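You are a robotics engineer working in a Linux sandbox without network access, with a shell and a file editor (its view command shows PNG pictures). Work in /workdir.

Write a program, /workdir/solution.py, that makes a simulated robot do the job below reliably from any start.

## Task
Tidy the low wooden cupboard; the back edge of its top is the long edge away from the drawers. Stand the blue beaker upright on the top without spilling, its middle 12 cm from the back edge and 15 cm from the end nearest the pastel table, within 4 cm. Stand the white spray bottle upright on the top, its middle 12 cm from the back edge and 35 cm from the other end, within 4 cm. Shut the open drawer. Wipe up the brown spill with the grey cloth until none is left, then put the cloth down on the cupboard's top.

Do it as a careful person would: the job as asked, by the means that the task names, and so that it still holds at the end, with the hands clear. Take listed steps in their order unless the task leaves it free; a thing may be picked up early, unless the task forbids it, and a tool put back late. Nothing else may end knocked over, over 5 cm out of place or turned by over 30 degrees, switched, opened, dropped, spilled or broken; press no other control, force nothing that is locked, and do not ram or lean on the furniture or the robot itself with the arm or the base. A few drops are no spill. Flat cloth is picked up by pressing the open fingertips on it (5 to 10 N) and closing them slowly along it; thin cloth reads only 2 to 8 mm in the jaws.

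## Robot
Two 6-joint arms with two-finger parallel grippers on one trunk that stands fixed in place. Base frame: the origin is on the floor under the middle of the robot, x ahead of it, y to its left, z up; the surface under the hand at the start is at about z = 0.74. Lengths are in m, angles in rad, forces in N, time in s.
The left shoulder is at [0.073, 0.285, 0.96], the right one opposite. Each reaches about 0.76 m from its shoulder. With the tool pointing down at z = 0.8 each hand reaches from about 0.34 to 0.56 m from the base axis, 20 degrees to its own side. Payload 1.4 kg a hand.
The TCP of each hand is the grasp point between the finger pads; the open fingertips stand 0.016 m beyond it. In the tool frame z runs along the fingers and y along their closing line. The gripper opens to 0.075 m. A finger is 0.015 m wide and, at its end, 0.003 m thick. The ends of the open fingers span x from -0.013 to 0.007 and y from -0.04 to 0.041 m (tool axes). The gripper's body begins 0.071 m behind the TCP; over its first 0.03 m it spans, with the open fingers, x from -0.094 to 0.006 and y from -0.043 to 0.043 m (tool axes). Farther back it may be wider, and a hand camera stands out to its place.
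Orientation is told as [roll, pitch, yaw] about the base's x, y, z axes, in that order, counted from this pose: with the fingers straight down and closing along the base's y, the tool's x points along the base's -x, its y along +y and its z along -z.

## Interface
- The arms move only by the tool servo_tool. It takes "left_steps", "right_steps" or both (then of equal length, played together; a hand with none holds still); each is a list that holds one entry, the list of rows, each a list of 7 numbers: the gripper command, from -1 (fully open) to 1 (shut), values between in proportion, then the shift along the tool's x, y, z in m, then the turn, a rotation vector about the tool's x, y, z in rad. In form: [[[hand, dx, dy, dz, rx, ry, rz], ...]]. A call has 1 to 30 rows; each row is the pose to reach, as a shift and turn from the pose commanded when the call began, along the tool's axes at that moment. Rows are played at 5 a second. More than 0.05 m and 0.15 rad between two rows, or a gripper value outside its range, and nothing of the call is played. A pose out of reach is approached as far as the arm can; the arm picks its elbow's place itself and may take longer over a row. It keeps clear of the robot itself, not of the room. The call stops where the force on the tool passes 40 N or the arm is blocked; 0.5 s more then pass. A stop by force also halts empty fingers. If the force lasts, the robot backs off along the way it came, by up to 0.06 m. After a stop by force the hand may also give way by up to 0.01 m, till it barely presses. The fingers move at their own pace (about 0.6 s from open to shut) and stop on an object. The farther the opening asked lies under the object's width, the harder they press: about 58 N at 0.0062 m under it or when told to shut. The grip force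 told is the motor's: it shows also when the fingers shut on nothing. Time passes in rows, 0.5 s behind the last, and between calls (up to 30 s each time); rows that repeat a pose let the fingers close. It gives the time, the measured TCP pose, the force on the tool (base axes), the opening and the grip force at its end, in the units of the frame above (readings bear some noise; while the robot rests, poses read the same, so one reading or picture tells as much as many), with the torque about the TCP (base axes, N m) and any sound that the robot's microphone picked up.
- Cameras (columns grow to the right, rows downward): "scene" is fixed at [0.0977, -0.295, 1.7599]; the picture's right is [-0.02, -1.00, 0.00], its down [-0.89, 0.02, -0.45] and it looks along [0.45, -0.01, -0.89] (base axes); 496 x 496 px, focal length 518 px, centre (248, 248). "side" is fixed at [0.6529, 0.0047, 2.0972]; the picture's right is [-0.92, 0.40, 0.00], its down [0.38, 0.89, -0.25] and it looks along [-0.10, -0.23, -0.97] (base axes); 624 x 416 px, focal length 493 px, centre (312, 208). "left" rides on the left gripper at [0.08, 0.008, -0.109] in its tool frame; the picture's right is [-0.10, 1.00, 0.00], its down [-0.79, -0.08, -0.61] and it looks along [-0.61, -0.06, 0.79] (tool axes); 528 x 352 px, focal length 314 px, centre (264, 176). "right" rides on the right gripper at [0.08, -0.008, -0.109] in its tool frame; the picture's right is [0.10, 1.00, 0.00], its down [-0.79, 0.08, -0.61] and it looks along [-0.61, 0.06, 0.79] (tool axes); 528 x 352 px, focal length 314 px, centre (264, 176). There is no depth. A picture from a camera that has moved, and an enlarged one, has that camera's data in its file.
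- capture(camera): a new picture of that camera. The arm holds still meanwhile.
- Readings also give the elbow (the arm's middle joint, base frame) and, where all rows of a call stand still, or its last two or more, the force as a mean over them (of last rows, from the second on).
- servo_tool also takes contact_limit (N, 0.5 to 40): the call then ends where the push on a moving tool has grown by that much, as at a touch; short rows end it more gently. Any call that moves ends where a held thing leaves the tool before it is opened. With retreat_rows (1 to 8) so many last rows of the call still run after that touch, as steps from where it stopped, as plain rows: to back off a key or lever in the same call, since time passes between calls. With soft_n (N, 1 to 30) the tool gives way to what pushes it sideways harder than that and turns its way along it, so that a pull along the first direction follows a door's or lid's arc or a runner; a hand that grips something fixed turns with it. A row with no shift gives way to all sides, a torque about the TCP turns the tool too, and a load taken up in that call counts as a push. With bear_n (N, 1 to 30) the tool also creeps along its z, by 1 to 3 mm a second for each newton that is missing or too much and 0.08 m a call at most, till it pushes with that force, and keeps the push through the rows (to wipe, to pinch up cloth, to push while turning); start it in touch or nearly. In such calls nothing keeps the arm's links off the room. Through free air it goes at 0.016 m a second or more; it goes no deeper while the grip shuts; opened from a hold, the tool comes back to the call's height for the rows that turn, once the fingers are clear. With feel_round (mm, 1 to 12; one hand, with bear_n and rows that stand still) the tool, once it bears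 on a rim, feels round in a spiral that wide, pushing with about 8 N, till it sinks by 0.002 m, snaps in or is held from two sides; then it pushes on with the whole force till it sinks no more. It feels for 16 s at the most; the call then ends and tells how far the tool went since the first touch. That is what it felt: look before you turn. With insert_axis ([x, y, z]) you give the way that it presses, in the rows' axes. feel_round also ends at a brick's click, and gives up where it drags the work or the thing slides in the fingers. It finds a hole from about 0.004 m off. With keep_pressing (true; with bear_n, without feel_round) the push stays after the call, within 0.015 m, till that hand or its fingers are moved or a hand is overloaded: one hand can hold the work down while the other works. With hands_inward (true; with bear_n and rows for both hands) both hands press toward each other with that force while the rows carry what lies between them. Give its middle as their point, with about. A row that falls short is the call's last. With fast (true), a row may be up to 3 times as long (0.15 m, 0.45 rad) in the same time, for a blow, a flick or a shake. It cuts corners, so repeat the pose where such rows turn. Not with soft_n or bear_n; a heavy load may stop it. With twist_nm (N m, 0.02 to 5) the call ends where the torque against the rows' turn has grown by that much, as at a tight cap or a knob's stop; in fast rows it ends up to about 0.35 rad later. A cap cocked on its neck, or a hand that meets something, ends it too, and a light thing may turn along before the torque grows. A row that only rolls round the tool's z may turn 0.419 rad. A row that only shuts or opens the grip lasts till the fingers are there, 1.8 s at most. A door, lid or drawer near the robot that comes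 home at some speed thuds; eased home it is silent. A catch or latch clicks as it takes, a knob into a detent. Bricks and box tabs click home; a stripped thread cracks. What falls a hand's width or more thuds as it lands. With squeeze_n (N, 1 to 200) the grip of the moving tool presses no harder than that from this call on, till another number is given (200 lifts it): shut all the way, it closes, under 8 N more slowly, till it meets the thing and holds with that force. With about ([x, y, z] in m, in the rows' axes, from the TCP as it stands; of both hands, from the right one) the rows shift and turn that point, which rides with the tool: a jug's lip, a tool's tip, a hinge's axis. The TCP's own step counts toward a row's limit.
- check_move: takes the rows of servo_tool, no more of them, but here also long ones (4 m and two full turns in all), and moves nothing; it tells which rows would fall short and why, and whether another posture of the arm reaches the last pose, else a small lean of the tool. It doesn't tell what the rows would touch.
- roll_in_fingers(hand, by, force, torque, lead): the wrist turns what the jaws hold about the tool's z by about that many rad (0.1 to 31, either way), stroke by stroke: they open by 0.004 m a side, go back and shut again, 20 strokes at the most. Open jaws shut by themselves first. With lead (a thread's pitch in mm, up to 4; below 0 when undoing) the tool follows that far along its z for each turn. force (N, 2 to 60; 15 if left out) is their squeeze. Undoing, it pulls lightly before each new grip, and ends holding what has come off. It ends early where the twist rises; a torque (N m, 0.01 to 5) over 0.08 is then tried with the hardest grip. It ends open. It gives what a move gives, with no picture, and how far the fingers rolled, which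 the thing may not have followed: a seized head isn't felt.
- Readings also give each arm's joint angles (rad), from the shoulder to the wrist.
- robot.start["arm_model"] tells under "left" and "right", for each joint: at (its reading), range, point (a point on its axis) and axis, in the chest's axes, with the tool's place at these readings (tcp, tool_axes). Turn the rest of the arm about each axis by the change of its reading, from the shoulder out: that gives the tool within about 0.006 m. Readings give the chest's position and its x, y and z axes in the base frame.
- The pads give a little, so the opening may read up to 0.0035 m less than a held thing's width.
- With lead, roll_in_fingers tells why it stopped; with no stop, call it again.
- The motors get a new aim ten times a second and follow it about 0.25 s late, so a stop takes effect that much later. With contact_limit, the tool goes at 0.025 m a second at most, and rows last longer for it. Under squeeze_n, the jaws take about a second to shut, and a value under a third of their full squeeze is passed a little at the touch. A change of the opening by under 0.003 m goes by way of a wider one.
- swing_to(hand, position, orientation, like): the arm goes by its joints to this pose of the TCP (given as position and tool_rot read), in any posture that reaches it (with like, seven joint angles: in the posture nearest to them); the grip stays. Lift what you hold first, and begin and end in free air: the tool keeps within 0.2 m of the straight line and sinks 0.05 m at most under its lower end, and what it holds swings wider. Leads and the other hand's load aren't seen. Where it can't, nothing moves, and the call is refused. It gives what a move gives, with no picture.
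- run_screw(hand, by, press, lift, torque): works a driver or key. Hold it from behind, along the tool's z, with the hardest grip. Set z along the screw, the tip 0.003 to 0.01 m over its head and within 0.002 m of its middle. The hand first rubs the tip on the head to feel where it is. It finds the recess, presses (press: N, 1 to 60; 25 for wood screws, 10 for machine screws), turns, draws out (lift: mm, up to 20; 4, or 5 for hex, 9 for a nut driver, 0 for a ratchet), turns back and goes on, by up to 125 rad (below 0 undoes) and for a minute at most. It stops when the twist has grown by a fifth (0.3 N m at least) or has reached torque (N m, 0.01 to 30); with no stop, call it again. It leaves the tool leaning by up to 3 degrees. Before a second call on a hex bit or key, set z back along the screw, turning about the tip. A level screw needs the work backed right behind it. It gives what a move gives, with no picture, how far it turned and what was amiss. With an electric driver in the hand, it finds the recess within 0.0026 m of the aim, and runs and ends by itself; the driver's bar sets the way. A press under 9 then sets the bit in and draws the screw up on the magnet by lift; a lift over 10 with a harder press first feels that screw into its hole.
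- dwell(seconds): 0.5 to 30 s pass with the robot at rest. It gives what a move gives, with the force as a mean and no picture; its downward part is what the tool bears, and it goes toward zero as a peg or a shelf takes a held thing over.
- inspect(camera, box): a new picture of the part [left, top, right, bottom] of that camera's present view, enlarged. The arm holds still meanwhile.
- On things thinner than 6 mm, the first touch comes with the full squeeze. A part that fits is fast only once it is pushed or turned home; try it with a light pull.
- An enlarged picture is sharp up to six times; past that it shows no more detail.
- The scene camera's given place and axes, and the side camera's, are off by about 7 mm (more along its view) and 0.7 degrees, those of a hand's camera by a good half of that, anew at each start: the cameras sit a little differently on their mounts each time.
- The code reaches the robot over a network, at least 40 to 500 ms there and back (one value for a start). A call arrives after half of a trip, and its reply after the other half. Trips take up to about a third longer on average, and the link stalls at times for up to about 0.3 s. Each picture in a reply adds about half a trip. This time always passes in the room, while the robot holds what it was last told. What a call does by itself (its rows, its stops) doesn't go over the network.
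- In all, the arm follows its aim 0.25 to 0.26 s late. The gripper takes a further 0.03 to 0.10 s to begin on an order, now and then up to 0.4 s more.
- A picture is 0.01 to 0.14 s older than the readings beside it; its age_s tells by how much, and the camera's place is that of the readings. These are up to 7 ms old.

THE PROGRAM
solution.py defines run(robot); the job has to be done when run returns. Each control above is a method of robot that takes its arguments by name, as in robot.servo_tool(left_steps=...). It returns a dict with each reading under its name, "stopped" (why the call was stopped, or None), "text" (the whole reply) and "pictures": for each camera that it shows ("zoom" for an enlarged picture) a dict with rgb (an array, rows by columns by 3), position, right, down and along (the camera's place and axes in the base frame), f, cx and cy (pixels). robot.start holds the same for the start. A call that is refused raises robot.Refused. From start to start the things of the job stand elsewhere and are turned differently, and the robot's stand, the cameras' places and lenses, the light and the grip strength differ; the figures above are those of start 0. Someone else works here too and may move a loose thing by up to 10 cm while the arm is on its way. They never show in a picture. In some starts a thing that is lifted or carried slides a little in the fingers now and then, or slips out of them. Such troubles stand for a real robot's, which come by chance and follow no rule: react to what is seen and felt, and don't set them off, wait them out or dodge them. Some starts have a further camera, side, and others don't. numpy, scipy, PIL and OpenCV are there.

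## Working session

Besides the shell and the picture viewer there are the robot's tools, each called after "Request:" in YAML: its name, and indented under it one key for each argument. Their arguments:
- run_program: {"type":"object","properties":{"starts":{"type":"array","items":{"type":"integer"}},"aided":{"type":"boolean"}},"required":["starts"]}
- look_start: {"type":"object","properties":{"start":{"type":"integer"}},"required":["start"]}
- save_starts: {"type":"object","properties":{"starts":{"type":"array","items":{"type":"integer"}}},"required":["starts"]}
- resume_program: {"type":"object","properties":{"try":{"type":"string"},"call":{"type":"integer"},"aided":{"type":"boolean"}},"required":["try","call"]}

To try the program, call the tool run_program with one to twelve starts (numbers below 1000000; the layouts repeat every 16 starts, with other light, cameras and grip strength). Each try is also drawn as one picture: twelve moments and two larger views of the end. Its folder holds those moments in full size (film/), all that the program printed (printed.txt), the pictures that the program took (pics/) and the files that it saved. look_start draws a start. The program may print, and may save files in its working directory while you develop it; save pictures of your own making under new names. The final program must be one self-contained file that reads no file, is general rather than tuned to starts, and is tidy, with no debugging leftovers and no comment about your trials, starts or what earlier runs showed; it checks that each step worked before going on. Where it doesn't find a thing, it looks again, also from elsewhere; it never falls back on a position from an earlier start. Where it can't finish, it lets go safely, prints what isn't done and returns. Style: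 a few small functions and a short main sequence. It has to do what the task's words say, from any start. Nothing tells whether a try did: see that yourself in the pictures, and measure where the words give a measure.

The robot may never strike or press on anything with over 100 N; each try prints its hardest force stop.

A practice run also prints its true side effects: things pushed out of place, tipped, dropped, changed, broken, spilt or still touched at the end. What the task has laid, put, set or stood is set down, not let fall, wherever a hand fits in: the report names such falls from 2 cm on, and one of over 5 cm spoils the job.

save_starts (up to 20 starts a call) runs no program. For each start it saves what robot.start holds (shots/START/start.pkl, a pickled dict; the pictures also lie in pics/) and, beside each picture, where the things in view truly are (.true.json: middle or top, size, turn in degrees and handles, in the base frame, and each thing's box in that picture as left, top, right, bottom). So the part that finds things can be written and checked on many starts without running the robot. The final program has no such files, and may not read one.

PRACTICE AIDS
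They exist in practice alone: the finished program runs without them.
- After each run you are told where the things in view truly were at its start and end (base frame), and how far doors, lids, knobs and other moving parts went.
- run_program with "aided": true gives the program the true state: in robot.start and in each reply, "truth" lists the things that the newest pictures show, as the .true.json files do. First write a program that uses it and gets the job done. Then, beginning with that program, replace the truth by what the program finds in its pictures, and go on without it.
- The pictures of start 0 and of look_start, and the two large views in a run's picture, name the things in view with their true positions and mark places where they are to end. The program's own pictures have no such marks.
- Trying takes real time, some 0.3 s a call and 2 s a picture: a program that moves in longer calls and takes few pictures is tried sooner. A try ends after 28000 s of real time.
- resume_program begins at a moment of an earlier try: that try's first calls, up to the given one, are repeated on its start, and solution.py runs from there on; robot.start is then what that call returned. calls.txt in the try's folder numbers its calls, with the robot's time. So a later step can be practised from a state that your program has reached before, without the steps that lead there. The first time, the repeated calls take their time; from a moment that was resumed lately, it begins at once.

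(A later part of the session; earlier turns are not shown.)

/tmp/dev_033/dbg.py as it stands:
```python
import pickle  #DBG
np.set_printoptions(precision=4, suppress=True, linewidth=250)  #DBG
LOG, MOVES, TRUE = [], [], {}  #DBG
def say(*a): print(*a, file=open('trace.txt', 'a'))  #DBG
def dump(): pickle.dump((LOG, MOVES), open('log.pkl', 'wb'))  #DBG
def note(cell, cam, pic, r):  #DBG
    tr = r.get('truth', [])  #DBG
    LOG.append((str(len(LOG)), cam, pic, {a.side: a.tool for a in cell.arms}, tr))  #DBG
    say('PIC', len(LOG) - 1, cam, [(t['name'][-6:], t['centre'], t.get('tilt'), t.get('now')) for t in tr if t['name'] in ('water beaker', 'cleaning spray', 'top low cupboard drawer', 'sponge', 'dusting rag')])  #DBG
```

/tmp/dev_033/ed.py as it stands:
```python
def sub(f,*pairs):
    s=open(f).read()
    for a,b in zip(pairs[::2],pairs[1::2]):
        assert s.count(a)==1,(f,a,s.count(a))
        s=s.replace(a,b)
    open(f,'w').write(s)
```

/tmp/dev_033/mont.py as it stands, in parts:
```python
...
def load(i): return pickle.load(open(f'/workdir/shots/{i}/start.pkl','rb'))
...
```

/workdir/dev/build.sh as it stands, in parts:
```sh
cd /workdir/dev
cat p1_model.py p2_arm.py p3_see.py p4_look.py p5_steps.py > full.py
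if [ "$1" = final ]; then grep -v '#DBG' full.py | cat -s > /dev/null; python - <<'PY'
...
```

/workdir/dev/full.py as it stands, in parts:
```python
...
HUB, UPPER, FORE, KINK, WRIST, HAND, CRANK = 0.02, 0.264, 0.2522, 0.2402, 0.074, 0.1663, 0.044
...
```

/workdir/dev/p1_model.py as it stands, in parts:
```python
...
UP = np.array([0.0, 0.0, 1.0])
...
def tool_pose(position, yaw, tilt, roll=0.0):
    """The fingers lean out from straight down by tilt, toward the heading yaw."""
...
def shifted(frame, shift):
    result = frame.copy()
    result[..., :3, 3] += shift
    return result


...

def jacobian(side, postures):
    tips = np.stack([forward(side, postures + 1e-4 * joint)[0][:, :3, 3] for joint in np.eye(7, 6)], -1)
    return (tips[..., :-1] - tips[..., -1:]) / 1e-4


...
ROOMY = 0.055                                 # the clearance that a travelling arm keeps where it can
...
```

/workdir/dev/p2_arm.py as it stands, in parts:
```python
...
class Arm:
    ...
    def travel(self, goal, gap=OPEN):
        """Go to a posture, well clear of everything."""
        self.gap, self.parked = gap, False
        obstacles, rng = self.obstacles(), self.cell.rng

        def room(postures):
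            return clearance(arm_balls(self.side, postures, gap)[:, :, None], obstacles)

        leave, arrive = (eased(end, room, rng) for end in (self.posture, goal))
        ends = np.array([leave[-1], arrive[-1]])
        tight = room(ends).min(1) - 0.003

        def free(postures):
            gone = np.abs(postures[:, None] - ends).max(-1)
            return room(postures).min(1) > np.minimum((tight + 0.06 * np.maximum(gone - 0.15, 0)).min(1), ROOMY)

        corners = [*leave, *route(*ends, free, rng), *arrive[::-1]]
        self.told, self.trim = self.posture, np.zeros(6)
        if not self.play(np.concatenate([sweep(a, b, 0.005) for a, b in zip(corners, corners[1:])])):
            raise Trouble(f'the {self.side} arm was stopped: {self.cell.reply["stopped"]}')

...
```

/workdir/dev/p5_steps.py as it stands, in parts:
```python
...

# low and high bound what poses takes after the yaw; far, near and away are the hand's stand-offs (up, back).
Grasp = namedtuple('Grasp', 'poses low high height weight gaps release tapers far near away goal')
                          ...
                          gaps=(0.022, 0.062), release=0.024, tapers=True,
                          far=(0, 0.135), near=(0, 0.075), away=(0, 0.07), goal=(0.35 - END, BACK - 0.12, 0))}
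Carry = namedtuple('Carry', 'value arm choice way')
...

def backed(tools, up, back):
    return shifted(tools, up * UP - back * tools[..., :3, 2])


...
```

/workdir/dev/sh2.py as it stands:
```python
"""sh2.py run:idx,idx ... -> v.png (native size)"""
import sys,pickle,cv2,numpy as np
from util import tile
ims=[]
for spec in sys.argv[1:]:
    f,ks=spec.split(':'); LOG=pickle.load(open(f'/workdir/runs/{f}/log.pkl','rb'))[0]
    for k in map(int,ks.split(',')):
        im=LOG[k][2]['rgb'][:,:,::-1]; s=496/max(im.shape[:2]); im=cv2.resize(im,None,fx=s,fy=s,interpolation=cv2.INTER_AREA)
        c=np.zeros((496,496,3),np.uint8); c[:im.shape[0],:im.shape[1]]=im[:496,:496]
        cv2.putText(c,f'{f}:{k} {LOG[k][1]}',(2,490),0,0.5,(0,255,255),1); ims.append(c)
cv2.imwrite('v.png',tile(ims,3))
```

```bash
cd /workdir/dev; export OMP_NUM_THREADS=1; sed -n 62,100p ../runs/044_start23/trace.txt | cut -c1-190; python sh2.py 044_start23:4,6,8,10,14,16,17,18,19; cat > t_lag.py <<'E'
import sys,pickle,glob
exec(open('full.py').read())
np.set_printoptions(precision=2,suppress=True,linewidth=200)
for f in sorted(sum([glob.glob(f'/workdir/runs/{r}_start*/log.pkl') for r in sys.argv[1:]],[])):
    M=pickle.load(open(f,'rb'))[1]
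    for n,(side,before,rows,goal,post,_,F,Mo,st) in enumerate(M):
        if len(rows)<5: continue
        _,sh,el,pi,_,_=rows.T
        reach=HUB+UPPER*np.sin(sh)+FORE*np.sin(sh+el-KINK)+WRIST*np.sin(sh+el+pi)
        lag=post-rows[-1]
        if reach.min()<0.07 or np.abs(lag[[0,1,2]]).max()>0.2: print(f.split('/')[-2],n,len(rows),'reach min',reach.min().round(3),'last',reach[-1].round(3),'lag',lag)
E
python t_lag.py 041 042 043 044
```

```text
spot bottle 0.28 [-0.2864  0.1382  0.    ]
spot sponge 0.61 [ 0.2026 -0.0635 -0.    ]
plan beaker left 0.0134 [-0.0048 -0.2328  0.0055  1.316  -0.6289  0.    ] turn 58 room [0.0336] elbow [1.77 1.19 0.81 0.79 0.84 0.79 0.81 0.72]
plan beaker right -1.3309 [ 0.003  -0.0013  0.      0.3244 -0.7894  0.    ] turn 96 room [-1.2] elbow [0.24 0.24 0.24 0.24 0.24 0.24 0.24 0.24]
    l 20 t 125.9 [0.6595, 0.356, 0.8924] err [-9.  0. -5.] F [-7.1, -0.1, 3.9] gap 0.0752 q [ 0.07  0.7   1.81 -0.66  0.08 -0.01] lag [  2. -21.  39.   5.  -6.  15.]   
PIC 13 scene []
spot beaker 0.26 [0.1961 0.1842 0.    ]
PIC 14 left []
sight beaker 0.67 [-0.0096  0.0062 -0.0016] [ 1.2  2.5 -1. ] 
plan beaker left 0.0154 [ 0.0093 -0.2138  0.0052  1.259  -0.6524  0.    ] turn 59 room [0.0376] elbow [1.75 1.18 0.81 0.79 0.85 0.79 0.82 0.71]
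    l 2 t 134.6 [0.6541, 0.3601, 0.8818] err [ -9.   1. -18.] F [4.9, -0.3, -3.9] gap 0.0752 q [ 0.07  0.7   1.79 -0.58  0.1  -0.02] lag [  0.  13.  41. -27.  -4.  16.]   
    l 5 t 136.6 [0.7422, 0.3756, 0.8989] err [-5.  1.  1.] F [-12.4, -1.5, 1.3] gap 0.0752 q [ 0.09  0.97  1.23 -0.32  0.09 -0.02] lag [ -1. -25.  46. -27.   7.  12.]   
    l 1 t 137.9 [0.7474, 0.376, 0.896] err [-0.  1. -2.] F [-7.8, -0.7, 1.7] gap 0.0752 q [ 0.09  1.    1.18 -0.29  0.09 -0.02] lag [ -1. -17.  30. -14.  11.  17.]   
PIC 15 scene []
spot beaker 0.14 [0.1953 0.1825 0.    ]
PIC 16 left []
sight beaker 0.26 [-0.0035  0.0003  0.0014] [ 0.9  4.1 -0.4] 
plan beaker left 0.0162 [ 0.0153 -0.209   0.005   1.2398 -0.3655  0.    ] turn 60 room [0.0392] elbow [1.74 1.18 0.82 0.8  0.85 0.8  0.82 0.7 ]
    l 1 t 146.5 [0.7441, 0.3763, 0.89] err [-1.  1. -9.] F [-5.2, -1.1, -0.2] gap 0.0752 q [ 0.09  1.    1.18 -0.26  0.09 -0.02] lag [  2.  -7.  32. -16.   3.  18.]   
    l 1 t 147.7 [0.744, 0.375, 0.891] err [-1. -0. -8.] F [7.5, 0.6, -1.9] gap 0.0752 q [ 0.09  1.    1.18 -0.26  0.09 -0.04] lag [  2.   3.  30. -13.   2.  14.]   
    l 1 t 148.9 [0.7441, 0.3752, 0.8912] err [-1.  0. -8.] F [6.7, 0.2, -2.6] gap 0.0752 q [ 0.09  1.    1.18 -0.26  0.09 -0.03] lag [  2.  13.  27. -10.   1.  16.]   
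    l 1 t 150.1 [0.7446, 0.376, 0.8947] err [-0.  1. -4.] F [3.3, -0.2, -1.6] gap 0.0752 q [ 0.09  0.99  1.18 -0.26  0.09 -0.03] lag [ 4. 17. 24. -7.  2. 15.]   
    l 5 t 152.0 [0.7832, 0.3816, 0.8798] err [ 1. -1. 19.] F [-15.5, -2.0, 1.9] gap 0.0752 q [ 0.09  1.21  0.84 -0.18  0.09 -0.03] lag [ -0. -24.  47. -23.   5.  12.]   
    l 2 t 153.3 [0.7816, 0.3814, 0.8642] err [-0. -1.  3.] F [-12.8, -0.6, 2.4] gap 0.0752 q [ 0.09  1.23  0.83 -0.17  0.09 -0.03] lag [ -2. -29.  56. -30.   8.  12.]   
    l 1 t 154.5 [0.783, 0.3829, 0.8605] err [ 1.  1. -0.] F [-12.0, -1.4, 0.3] gap 0.0752 q [ 0.1   1.25  0.8  -0.15  0.09 -0.03] lag [ -1. -17.  36. -17.  11.  10.]   
PIC 17 left []
    l 1 t 156.8 [0.7841, 0.3848, 0.8635] err [2. 3. 3.] F [-4.5, -0.4, 1.5] gap 0.0069 q [ 0.1   1.25  0.8  -0.16  0.09 -0.02] lag [  1. -19.  34. -24.  11.  20.]   
    l 30 t 163.9 [0.7839, 0.26, 0.8648] err [0. 5. 4.] F [-9.6, 0.7, 3.0] gap 0.0068 q [-0.02  1.24  0.81 -0.14 -0.18  0.05] lag [  8. -30.  43.  -9.   1.   6.]   
PIC 18 left []
    l 1 t 165.8 [0.7843, 0.2608, 0.8651] err [0. 1. 0.] F [-4.0, -0.9, 0.5] gap 0.0068 q [-0.02  1.24  0.81 -0.14 -0.18  0.05] lag [  0. -26.  49. -24.   5.  12.]   
    l 1 t 168.2 [0.7843, 0.26, 0.8655] err [0. 0. 1.] F [-0.2, 0.5, -0.2] gap 0.0749 q [-0.02  1.24  0.81 -0.14 -0.18  0.05] lag [ -1. -26.  51. -26.   7.  12.]   
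    l 6 t 170.5 [0.7821, 0.2615, 0.9047] err [ -2.   1. -26.] F [-10.8, -0.9, -2.2] gap 0.0749 q [-0.02  1.2   0.69  0.05 -0.18  0.05] lag [ -0.   6.  64. -31.   5.  11.]   
    l 23 t 176.3 [0.2678, 0.158, 1.1576] err [-2.  1. 10.] F [1.5, 2.2, 3.1] gap 0.0749 q [-0.61 -0.77  1.99  0.74  0.01  0.01] lag [-11. -18. -10. -10.  14.  12.]   
PIC 19 scene []
spot beaker 0.17 [ 0.298   0.1089 -0.    ]
OFF beaker [-0.002  -0.0061 -0.    ]
STEP stand the bottle at its place
PIC 20 scene []
spot bottle 0.28 [-0.2865  0.1382  0.    ]
041_start143 57 17 reach min -0.115 last 0.121 lag [ 0.13 -0.31 -0.13  0.34 -0.37 -0.08]
041_start143 58 26 reach min 0.029 last 0.53 lag [ 0.01 -0.02  0.03 -0.01 -0.    0.  ]
041_start144 106 30 reach min -0.111 last 0.068 lag [-0.84  0.39 -0.87 -0.28  0.32  1.13]
041_start144 107 10 reach min 0.077 last 0.121 lag [ 0.39  0.54 -1.04 -0.29 -0.13  0.31]
041_start148 87 10 reach min 0.243 last 0.376 lag [ 0.02  0.15 -0.34  0.22 -0.01  0.  ]
041_start148 88 5 reach min 0.307 last 0.307 lag [ 0.03  0.13 -0.32  0.05  0.01  0.02]
041_start148 92 5 reach min 0.194 last 0.194 lag [ 0.19  0.19 -0.36 -0.01  0.03  0.18]
041_start148 93 5 reach min 0.209 last 0.267 lag [ 0.09  0.17 -0.35  0.22 -0.03  0.07]
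041_start148 95 6 reach min 0.229 last 0.239 lag [-0.    0.19 -0.37  0.16 -0.06 -0.02]
041_start148 97 5 reach min 0.184 last 0.264 lag [ 0.02  0.2  -0.37  0.28 -0.02 -0.  ]
041_start148 99 6 reach min 0.244 last 0.3 lag [ 0.1   0.19 -0.39  0.24  0.03  0.08]
041_start148 100 5 reach min 0.232 last 0.232 lag [ 0.15  0.18 -0.37  0.06  0.04  0.14]
041_start148 101 6 reach min 0.247 last 0.319 lag [ 0.06  0.19 -0.4   0.28 -0.03  0.05]
041_start148 103 6 reach min 0.281 last 0.295 lag [ 0.    0.19 -0.41  0.21 -0.04 -0.02]
041_start148 105 9 reach min 0.238 last 0.353 lag [ 0.07  0.21 -0.45  0.29  0.04  0.06]
041_start148 106 5 reach min 0.28 last 0.28 lag [ 0.1   0.18 -0.4   0.07  0.03  0.09]
041_start148 107 8 reach min 0.29 last 0.355 lag [-0.    0.22 -0.47  0.26 -0.04 -0.02]
041_start148 108 5 reach min 0.279 last 0.279 lag [ 0.    0.19 -0.42  0.08 -0.   -0.01]
041_start148 109 17 reach min 0.289 last 0.529 lag [ 0.06  0.25 -0.49  0.3  -0.01  0.07]
041_start148 110 5 reach min 0.52 last 0.528 lag [ 0.06  0.12 -0.24  0.18 -0.01  0.07]
041_start150 79 10 reach min 0.204 last 0.347 lag [ 0.05  0.14 -0.31  0.19 -0.    0.04]
041_start150 80 5 reach min 0.272 last 0.272 lag [ 0.09  0.13 -0.31  0.06  0.01  0.09]
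041_start150 81 5 reach min 0.287 last 0.345 lag [ 0.08  0.14 -0.31  0.21  0.03  0.07]
041_start150 85 5 reach min 0.181 last 0.242 lag [ 0.2   0.21 -0.37  0.26  0.02  0.19]
041_start150 87 11 reach min 0.224 last 0.358 lag [ 0.11  0.25 -0.52  0.3  -0.02  0.1 ]
041_start150 88 7 reach min 0.261 last 0.261 lag [ 0.2   0.2  -0.42  0.1   0.02  0.2 ]
041_start150 89 6 reach min 0.278 last 0.36 lag [ 0.13  0.23 -0.5   0.32  0.01  0.12]
041_start150 90 5 reach min 0.298 last 0.298 lag [ 0.2   0.2  -0.43  0.13  0.02  0.19]
041_start150 92 6 reach min 0.181 last 0.181 lag [ 0.57  0.22 -0.38 -0.02  0.01  0.57]
041_start150 93 6 reach min 0.194 last 0.252 lag [ 0.3   0.29 -0.52  0.32 -0.04  0.29]
041_start150 94 6 reach min 0.204 last 0.212 lag [ 0.52  0.2  -0.36  0.06  0.04  0.53]
041_start150 95 9 reach min 0.21 last 0.217 lag [ 0.18  0.34 -0.61  0.28 -0.05  0.17]
041_start150 96 7 reach min 0.122 last 0.122 lag [ 0.53  0.38 -0.5  -0.04  0.01  0.54]
041_start150 97 8 reach min 0.139 last 0.245 lag [ 0.17  0.35 -0.64  0.38 -0.01  0.16]
041_start150 98 6 reach min 0.163 last 0.163 lag [ 0.38  0.34 -0.55  0.09  0.02  0.38]
041_start150 99 7 reach min 0.18 last 0.281 lag [ 0.28  0.29 -0.56  0.35  0.02  0.28]
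041_start150 100 7 reach min 0.223 last 0.231 lag [ 0.49  0.19 -0.37  0.07  0.04  0.49]
041_start150 101 8 reach min 0.241 last 0.301 lag [ 0.23  0.31 -0.61  0.36 -0.03  0.23]
041_start150 102 6 reach min 0.246 last 0.249 lag [ 0.41  0.23 -0.45  0.13  0.04  0.41]
041_start150 103 9 reach min 0.251 last 0.275 lag [ 0.14  0.35 -0.68  0.35 -0.04  0.14]
041_start150 104 7 reach min 0.17 last 0.17 lag [ 0.36  0.34 -0.56  0.09  0.02  0.37]
041_start150 105 8 reach min 0.188 last 0.304 lag [ 0.14  0.37 -0.73  0.43  0.01  0.13]
041_start150 106 6 reach min 0.209 last 0.209 lag [ 0.28  0.33 -0.6   0.15  0.02  0.29]
041_start150 107 7 reach min 0.226 last 0.333 lag [ 0.23  0.34 -0.68  0.41  0.02  0.22]
041_start150 108 7 reach min 0.259 last 0.261 lag [ 0.39  0.23 -0.46  0.13  0.03  0.4 ]
041_start150 109 8 reach min 0.274 last 0.354 lag [ 0.19  0.36 -0.74  0.43 -0.02  0.19]
041_start150 110 6 reach min 0.287 last 0.289 lag [ 0.33  0.26 -0.54  0.18  0.03  0.33]
041_start150 111 9 reach min 0.293 last 0.333 lag [ 0.11  0.39 -0.8   0.42 -0.03  0.11]
041_start150 112 7 reach min 0.222 last 0.222 lag [ 0.27  0.33 -0.61  0.17  0.03  0.27]
041_start150 113 18 reach min 0.235 last 0.526 lag [ 0.12  0.26 -0.5   0.3  -0.02  0.14]
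041_start150 114 5 reach min 0.514 last 0.526 lag [ 0.12  0.15 -0.27  0.23 -0.02  0.14]
041_start150 143 8 reach min 0.197 last 0.292 lag [ 0.08  0.21 -0.4   0.3  -0.02  0.1 ]
041_start150 144 5 reach min 0.217 last 0.217 lag [ 0.16  0.19 -0.4   0.02  0.02  0.16]
041_start150 148 6 reach min 0.155 last 0.155 lag [ 0.46  0.28 -0.47 -0.05  0.05  0.46]
041_start150 149 6 reach min 0.17 last 0.243 lag [ 0.24  0.28 -0.52  0.3   0.    0.26]
041_start150 150 6 reach min 0.191 last 0.193 lag [ 0.46  0.22 -0.42  0.07  0.12  0.48]
041_start150 151 8 reach min 0.208 last 0.296 lag [ 0.17  0.31 -0.61  0.39 -0.03  0.18]
041_start150 152 5 reach min 0.232 last 0.232 lag [ 0.32  0.26 -0.52  0.12  0.07  0.33]
041_start150 154 7 reach min 0.158 last 0.16 lag [ 0.71  0.28 -0.47 -0.08  0.05  0.71]
041_start150 155 8 reach min 0.168 last 0.216 lag [ 0.23  0.41 -0.72  0.36 -0.08  0.24]
041_start150 156 7 reach min 0.122 last 0.123 lag [ 0.68  0.39 -0.57 -0.1   0.04  0.68]
041_start150 157 8 reach min 0.139 last 0.236 lag [ 0.22  0.42 -0.74  0.44 -0.04  0.23]
041_start150 158 7 reach min 0.152 last 0.152 lag [ 0.54  0.37 -0.61  0.04  0.07  0.55]
041_start150 159 6 reach min 0.171 last 0.263 lag [ 0.32  0.39 -0.69  0.44  0.04  0.33]
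041_start150 160 8 reach min 0.201 last 0.219 lag [ 0.59  0.24 -0.45  0.12  0.12  0.61]
041_start150 161 8 reach min 0.227 last 0.277 lag [ 0.26  0.39 -0.73  0.43 -0.04  0.27]
041_start150 162 7 reach min 0.206 last 0.213 lag [ 0.54  0.28 -0.53  0.09  0.09  0.54]
041_start150 163 8 reach min 0.218 last 0.254 lag [ 0.19  0.42 -0.79  0.41 -0.06  0.2 ]
041_start150 164 7 reach min 0.153 last 0.153 lag [ 0.53  0.37 -0.62  0.02  0.04  0.53]
041_start150 165 8 reach min 0.169 last 0.274 lag [ 0.18  0.44 -0.82  0.49 -0.02  0.19]
041_start150 166 7 reach min 0.182 last 0.182 lag [ 0.44  0.37 -0.66  0.1   0.06  0.44]
041_start150 167 7 reach min 0.198 last 0.298 lag [ 0.26  0.41 -0.79  0.48  0.02  0.27]
041_start150 168 8 reach min 0.222 last 0.231 lag [ 0.51  0.27 -0.53  0.13  0.1   0.52]
041_start150 169 23 reach min 0.242 last 0.524 lag [-0.04  0.27 -0.5   0.31  0.01 -0.27]
041_start150 170 5 reach min 0.516 last 0.524 lag [-0.04  0.16 -0.3   0.26  0.01 -0.27]
041_start155 60 9 reach min 0.06 last 0.121 lag [-0.04 -0.01  0.01 -0.02  0.03  0.  ]
042_start17 26 19 reach min -0.073 last 0.121 lag [ 0.02  0.   -0.01 -0.   -0.02 -0.  ]
042_start67 31 18 reach min 0.07 last 0.121 lag [ 0.02 -0.04  0.01  0.02 -0.03  0.01]
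043_start160 36 15 reach min 0.066 last 0.121 lag [ 0.05 -0.02 -0.01  0.   -0.04  0.01]
043_start162 110 16 reach min 0.053 last 0.121 lag [-0.06  0.   -0.01 -0.01  0.07 -0.01]
044_start160 39 30 reach min -0.004 last -0.004 lag [ 0.41  0.02 -0.03  0.19 -0.29 -0.37]
044_start160 40 21 reach min -0.076 last 0.121 lag [-0.02  0.03  0.01 -0.04 -0.01 -0.02]
044_start162 59 30 reach min 0.0 last 0.107 lag [-1.27 -0.   -0.45 -0.29  0.28  0.36]
044_start28 57 20 reach min 0.054 last 0.121 lag [-0.02 -0.03  0.02  0.    0.01 -0.01]
044_start28 104 30 reach min -0.068 last -0.068 lag [ 0.54  0.19  0.   -0.21 -0.57 -0.26]
044_start28 105 11 reach min -0.064 last 0.121 lag [-0.07  0.21 -0.09  0.03 -0.03 -0.05]
```

View /workdir/dev/v.png

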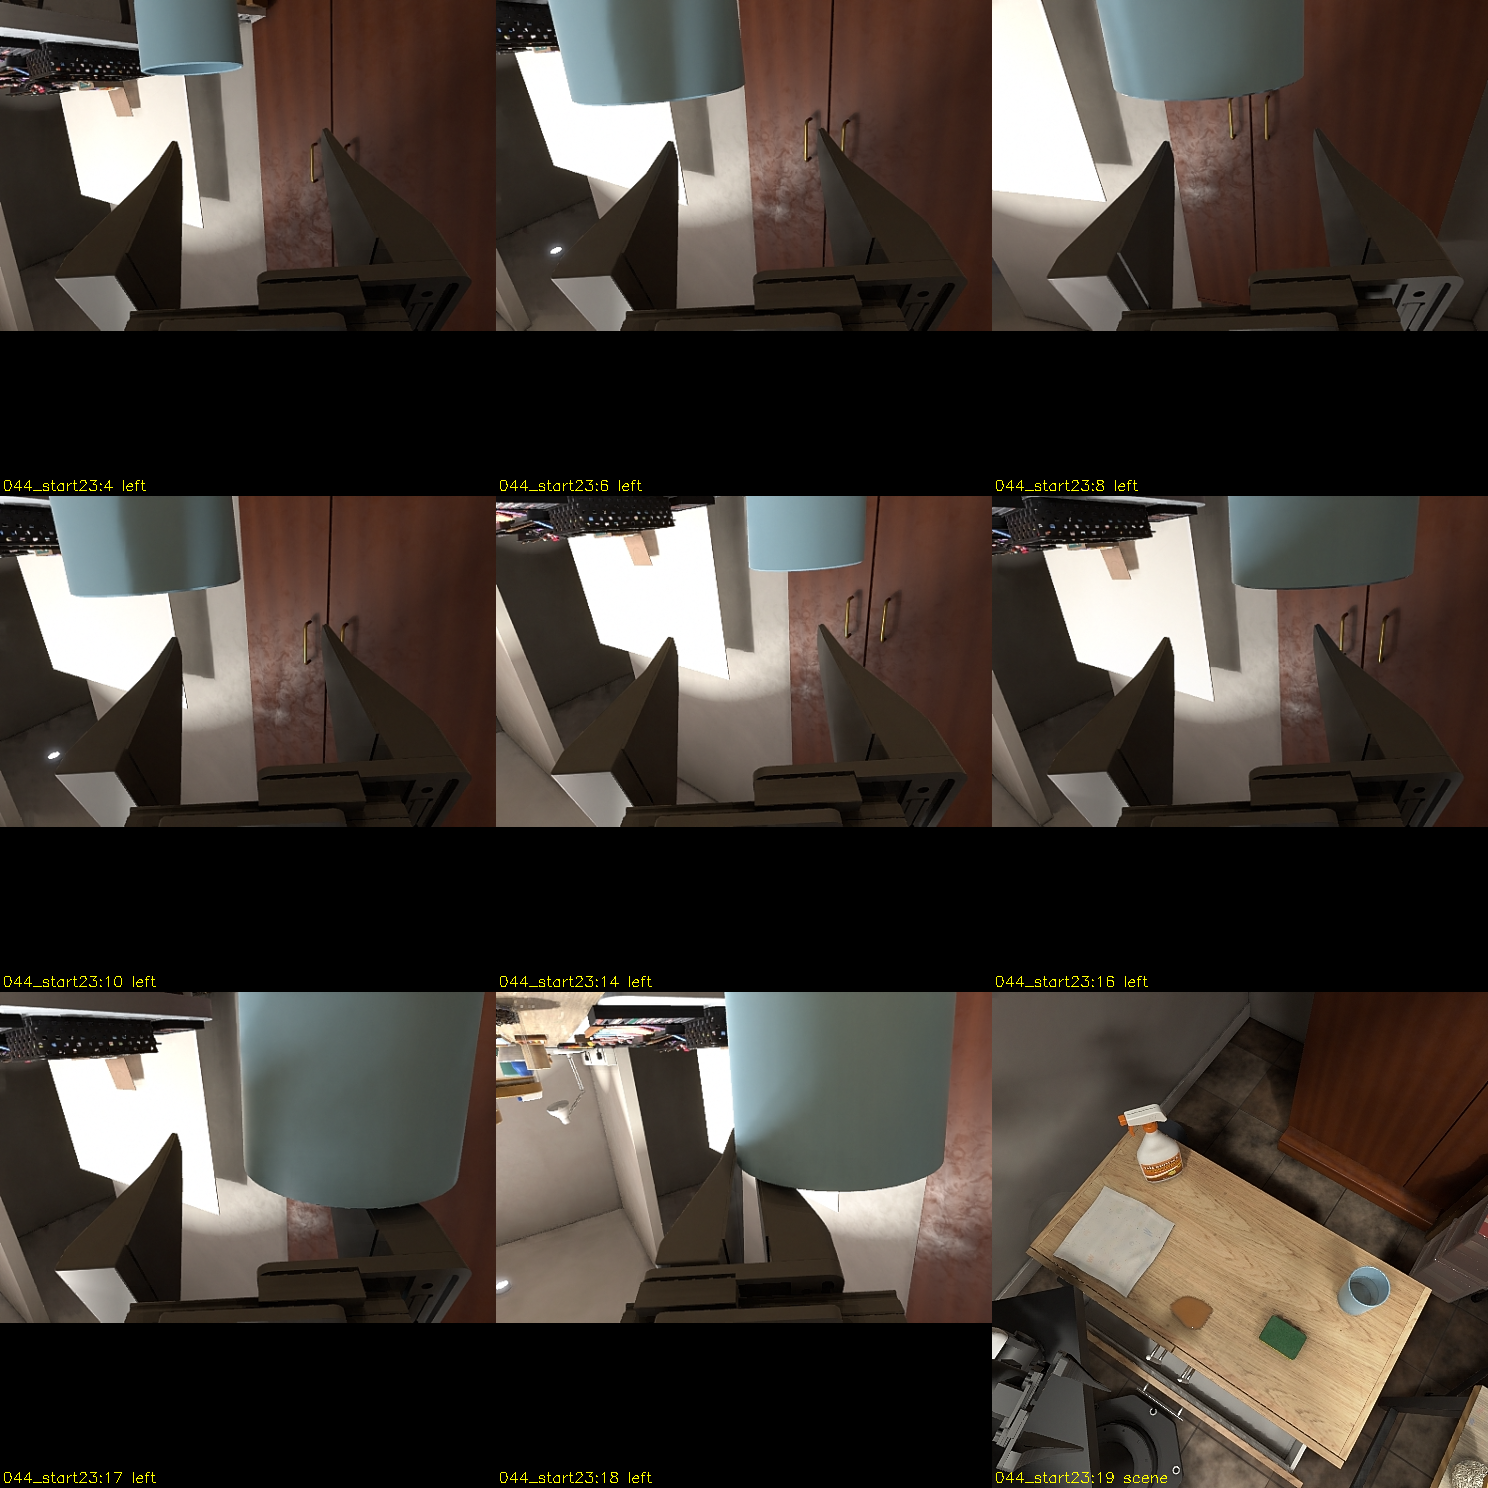

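```bash
cd /workdir/dev; export OMP_NUM_THREADS=1; python - <<'E'
from ed import sub
sub('p1_model.py','''def jacobian(side''','''def outreach(postures):
    """How far the wrist lies ahead of the shoulder's upright axis; near that axis the arm does not follow its rows."""
    _, shoulder, elbow, pitch, _, _ = postures.T
    return HUB + UPPER * np.sin(shoulder) + FORE * np.sin(shoulder + elbow - KINK) + WRIST * np.sin(shoulder + elbow + pitch)


def jacobian(side''')
sub('p2_arm.py','''        tight = room(ends).min(1) - 0.003
''','''        tight, folded = room(ends).min(1) - 0.003, min(*outreach(ends) - 0.01, 0.1)
''','''            return room(postures).min(1) > np.minimum((tight + 0.06 * np.maximum(gone - 0.15, 0)).min(1), ROOMY)
''','''            needed = np.minimum((tight + 0.06 * np.maximum(gone - 0.15, 0)).min(1), ROOMY)
            return (room(postures).min(1) > needed) & (outreach(postures) > folded)
''')
sub('p5_steps.py','''def backed(tools, up, back):
    return shifted(tools, up * UP - back * tools[..., :3, 2])
''','''def backed(tools, up, back, dip=0.0):
    """Poses raised and drawn back; dipping the fingers spares the wrist."""
    return shifted(tools, up * UP - back * tools[..., :3, 2]) @ tool_pose((0, 0, 0), 0.0, np.pi - dip)
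''','away=(0, 0.07), goal=(0.35','away=(0, 0.08, 0.2), goal=(0.35',"stand-offs (up, back).","stand-offs (see backed).")
E
bash build.sh; python t_plan.py bottle 0 1 2 3 4 5 6 7 8 9 10 11 12 13 14 15 | grep -v "  t " | cut -c1-200; sed -n 120,160p p3_see.py
```

```text
0
   plan bottle right 0.0453 [-0.46  -0.493  0.002  1.663  0.019  0.153] turn 40 room [0.03] elbow [1.66 1.37 0.81 0.83 1.46 1.83 1.82 2.1 ]
1
   plan bottle left 0.0658 [0.073 0.354 0.001 1.524 0.013 0.135] turn 360 room [0.043] elbow [2.55 2.29 1.93 1.94 2.18 2.22 2.21 2.45]
2
   plan bottle right 0.0716 [-0.188 -0.018  0.     1.609  0.018  0.142] turn 181 room [0.034] elbow [1.87 1.54 0.96 0.97 1.33 1.59 1.58 1.97]
3
   plan bottle right 0.0671 [-0.199 -0.006  0.     1.656  0.02   0.15 ] turn 16 room [0.03] elbow [1.77 1.42 0.75 0.77 1.27 1.6  1.58 1.99]
4
   plan bottle right 0.0423 [0.753 0.744 0.002 1.573 0.02  0.152] turn 327 room [0.053] elbow [2.01 1.89 1.69 1.69 2.02 2.28 2.28 2.34]
5
   plan bottle right 0.0614 [0.418 0.695 0.001 1.543 0.016 0.135] turn 360 room [0.041] elbow [2.35 2.14 1.83 1.84 2.1  2.32 2.31 2.39]
6
   plan bottle right 0.0623 [ 0.895 -0.06   0.     1.491  0.018  0.158] turn 180 room [0.07] elbow [1.51 1.44 1.24 1.23 2.08 2.51 2.52 2.73]
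7
   plan bottle left 0.0656 [-0.76   0.002  0.     1.543  0.02   0.156] turn 180 room [0.061] elbow [2.17 2.08 1.91 1.91 2.19 2.25 2.25 2.52]
8
   plan bottle right 0.0604 [ 0.048 -0.032  0.     1.713  0.015  0.165] turn 335 room [0.03] elbow [1.77 1.41 0.69 0.72 1.29 1.61 1.6  2.01]
9
   plan bottle left 0.0602 [0.878 0.581 0.002 1.576 0.02  0.135] turn 353 room [0.036] elbow [1.97 1.91 1.78 1.79 2.05 2.1  2.09 2.28]
10
   plan bottle right 0.0366 [-0.642  0.139  0.     1.647  0.016  0.161] turn 74 room [0.042] elbow [1.5  1.26 0.77 0.78 1.57 1.91 1.9  2.24]
11
   plan bottle right 0.0672 [0.639 0.057 0.    1.613 0.02  0.141] turn 351 room [0.032] elbow [1.53 1.29 0.82 0.84 1.56 1.89 1.88 2.22]
12
   plan bottle right 0.0671 [-0.643 -0.033  0.     1.621  0.02   0.142] turn 9 room [0.031] elbow [1.54 1.3  0.84 0.86 1.54 1.89 1.88 2.23]
13
   plan bottle right 0.0481 [0.9   0.793 0.    1.569 0.02  0.141] turn 347 room [0.043] elbow [1.27 1.13 0.82 0.83 1.72 2.24 2.24 2.27]
14
   plan bottle right 0.0426 [0.706 0.714 0.001 1.569 0.02  0.152] turn 326 room [0.054] elbow [1.46 1.24 0.78 0.78 1.78 2.29 2.29 2.37]
15
   plan bottle right 0.0626 [ 0.878 -0.011  0.     1.489  0.02   0.157] turn 180 room [0.07] elbow [1.63 1.55 1.37 1.36 2.1  2.5  2.52 2.73]


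def top_edges():
    """The back edge and the ends of the top: wood lies inside them and none beyond."""
    points = np.vstack([np.linspace((-END, BACK, 0), (END, BACK, 0), 40)]
                       + [np.linspace((x, FRONT, 0), (x, BACK, 0), 20) for x in (-END, END)])
    return {'wood': np.stack([points, np.repeat([(0, 1, 0), (-1, 0, 0), (1, 0, 0)], (40, 20, 20), 0)], 1)}


def find_top(picture, rng):
    """The frame of the cupboard's top, which has its drawers toward the robot, and how well it fits."""
    face, maps = grid((-0.4, 0.4), (-0.2, 0.2), 0.08), colours(picture)
    found, span = np.array([0.4, 0.0, 0.0]), np.array([0.6, 1.0, 1.2])

    def frames(p):
        return pose(np.column_stack([p[:, :2], np.full(len(p), TOP)]), np.arctan2(p[:, 1], p[:, 0]) - np.pi / 2 + p[:, 2])

    def value(p):
        covered = np.nan_to_num(sample(picture, soft['wood'], place(frames(p), face))).mean(1)
        return contrast(picture, soft, top_edges(), frames(p), rim) + 20 * rim * covered

    for rim, count in ((0.03, 1500), (0.012, 500), (0.004, 200)):
        soft = softened(picture, maps, TOP * UP, rim)
        match, found = best(value, found - span, found + span, rng, count)
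        span = np.array([4, 4, 6]) * rim
    return frames(found[None])[0], match


def aligned(picture, top, span, rng):
    """A picture with its camera turned by up to span, so that it shows the top in its known place; None if it does not."""
    maps, turn = colours(picture), np.zeros(3)

    def value(p):
        return contrast(picture, soft, top_edges(), turned(top, picture['position'], p), rim) - 0.04 * ((p / span) ** 2).sum(1)

    for rim, reach in ((0.012, span), (0.004, span / 4)):
        soft = softened(picture, maps, top[:3, 3], rim)
        match, turn = best(value, turn - reach, turn + reach, rng)
    say('aligned', round(match, 2), np.degrees(turn).round(1))  #DBG
    if match > 0.08:
        undo = Rotation.from_rotvec(-turn)
```

```bash
cd /workdir/dev; ls; wc -l p*.py ../solution.py; cat build.sh
```

```text
a.txt
aid.py
audit.txt
b.txt
build.sh
cat.py
coll.py
core0.py
dbg.py
dr.py
e.py
ed.py
exp1.py
exp10.py
exp11.py
exp12.py
exp2.py
exp3.py
exp4.py
exp5.py
exp6.py
exp7.py
exp8.py
exp9.py
fake.py
feas.py
full.py
full_043.py
k1.py
k2.py
k3.py
keep.pkl
keep2.pkl
log.pkl
m1.png
m2.png
m3.png
mk16.py
mk_z.py
mont.py
old2_p1.py
old2_p2.py
old2_p3.py
old2_p4.py
old3_p4.py
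old3_p5.py
old4_p2.py
old4_p5.py
old5_p2.py
old5_p5.py
old_p1.py
old_p2.py
p1_model.py
p2_arm.py
p3_see.py
p4_look.py
p5_steps.py
pnp.py
rep.py
sh.py
sh2.py
showlog.py
sights.pkl
t_al.py
t_all.py
t_audit.py
t_audit2.py
t_b.py
t_bg.py
t_c.py
t_dr.py
t_ease.py
t_flat.py
t_fp.py
t_g.py
t_hand.py
t_hit.py
t_lag.py
t_leave.py
t_m.py
t_park.py
t_plan.py
t_push.py
t_push2.py
t_push3.py
t_push4.py
t_push5.py
t_rect.py
t_route.py
t_s.py
t_shape.py
t_short.py
t_sp.py
t_spg.py
t_top.py
t_w.py
t_whole.py
t_z.py
t_z2.py
t_z3.py
t_z4.py
truth.py
util.py
v.png
v2.png
views.pkl
vis.py
x_dw.py
x_lane.py
x_test.py
x_views.py
zooms.pkl
zs.py
   251 p1_model.py
   209 p2_arm.py
   246 p3_see.py
   117 p4_look.py
   394 p5_steps.py
    40 pnp.py
  1226 ../solution.py
  2483 total
cd /workdir/dev
cat p1_model.py p2_arm.py p3_see.py p4_look.py p5_steps.py > full.py
if [ "$1" = final ]; then grep -v '#DBG' full.py | cat -s > /dev/null; python - <<'PY'
import re
s=''.join(l for l in open('full.py') if '#DBG' not in l)
s=re.sub(r'\n{4,}','\n\n\n',s)
open('../solution.py','w').write(s)
PY
else cat full.py dbg.py $1 > ../solution.py; fi
```

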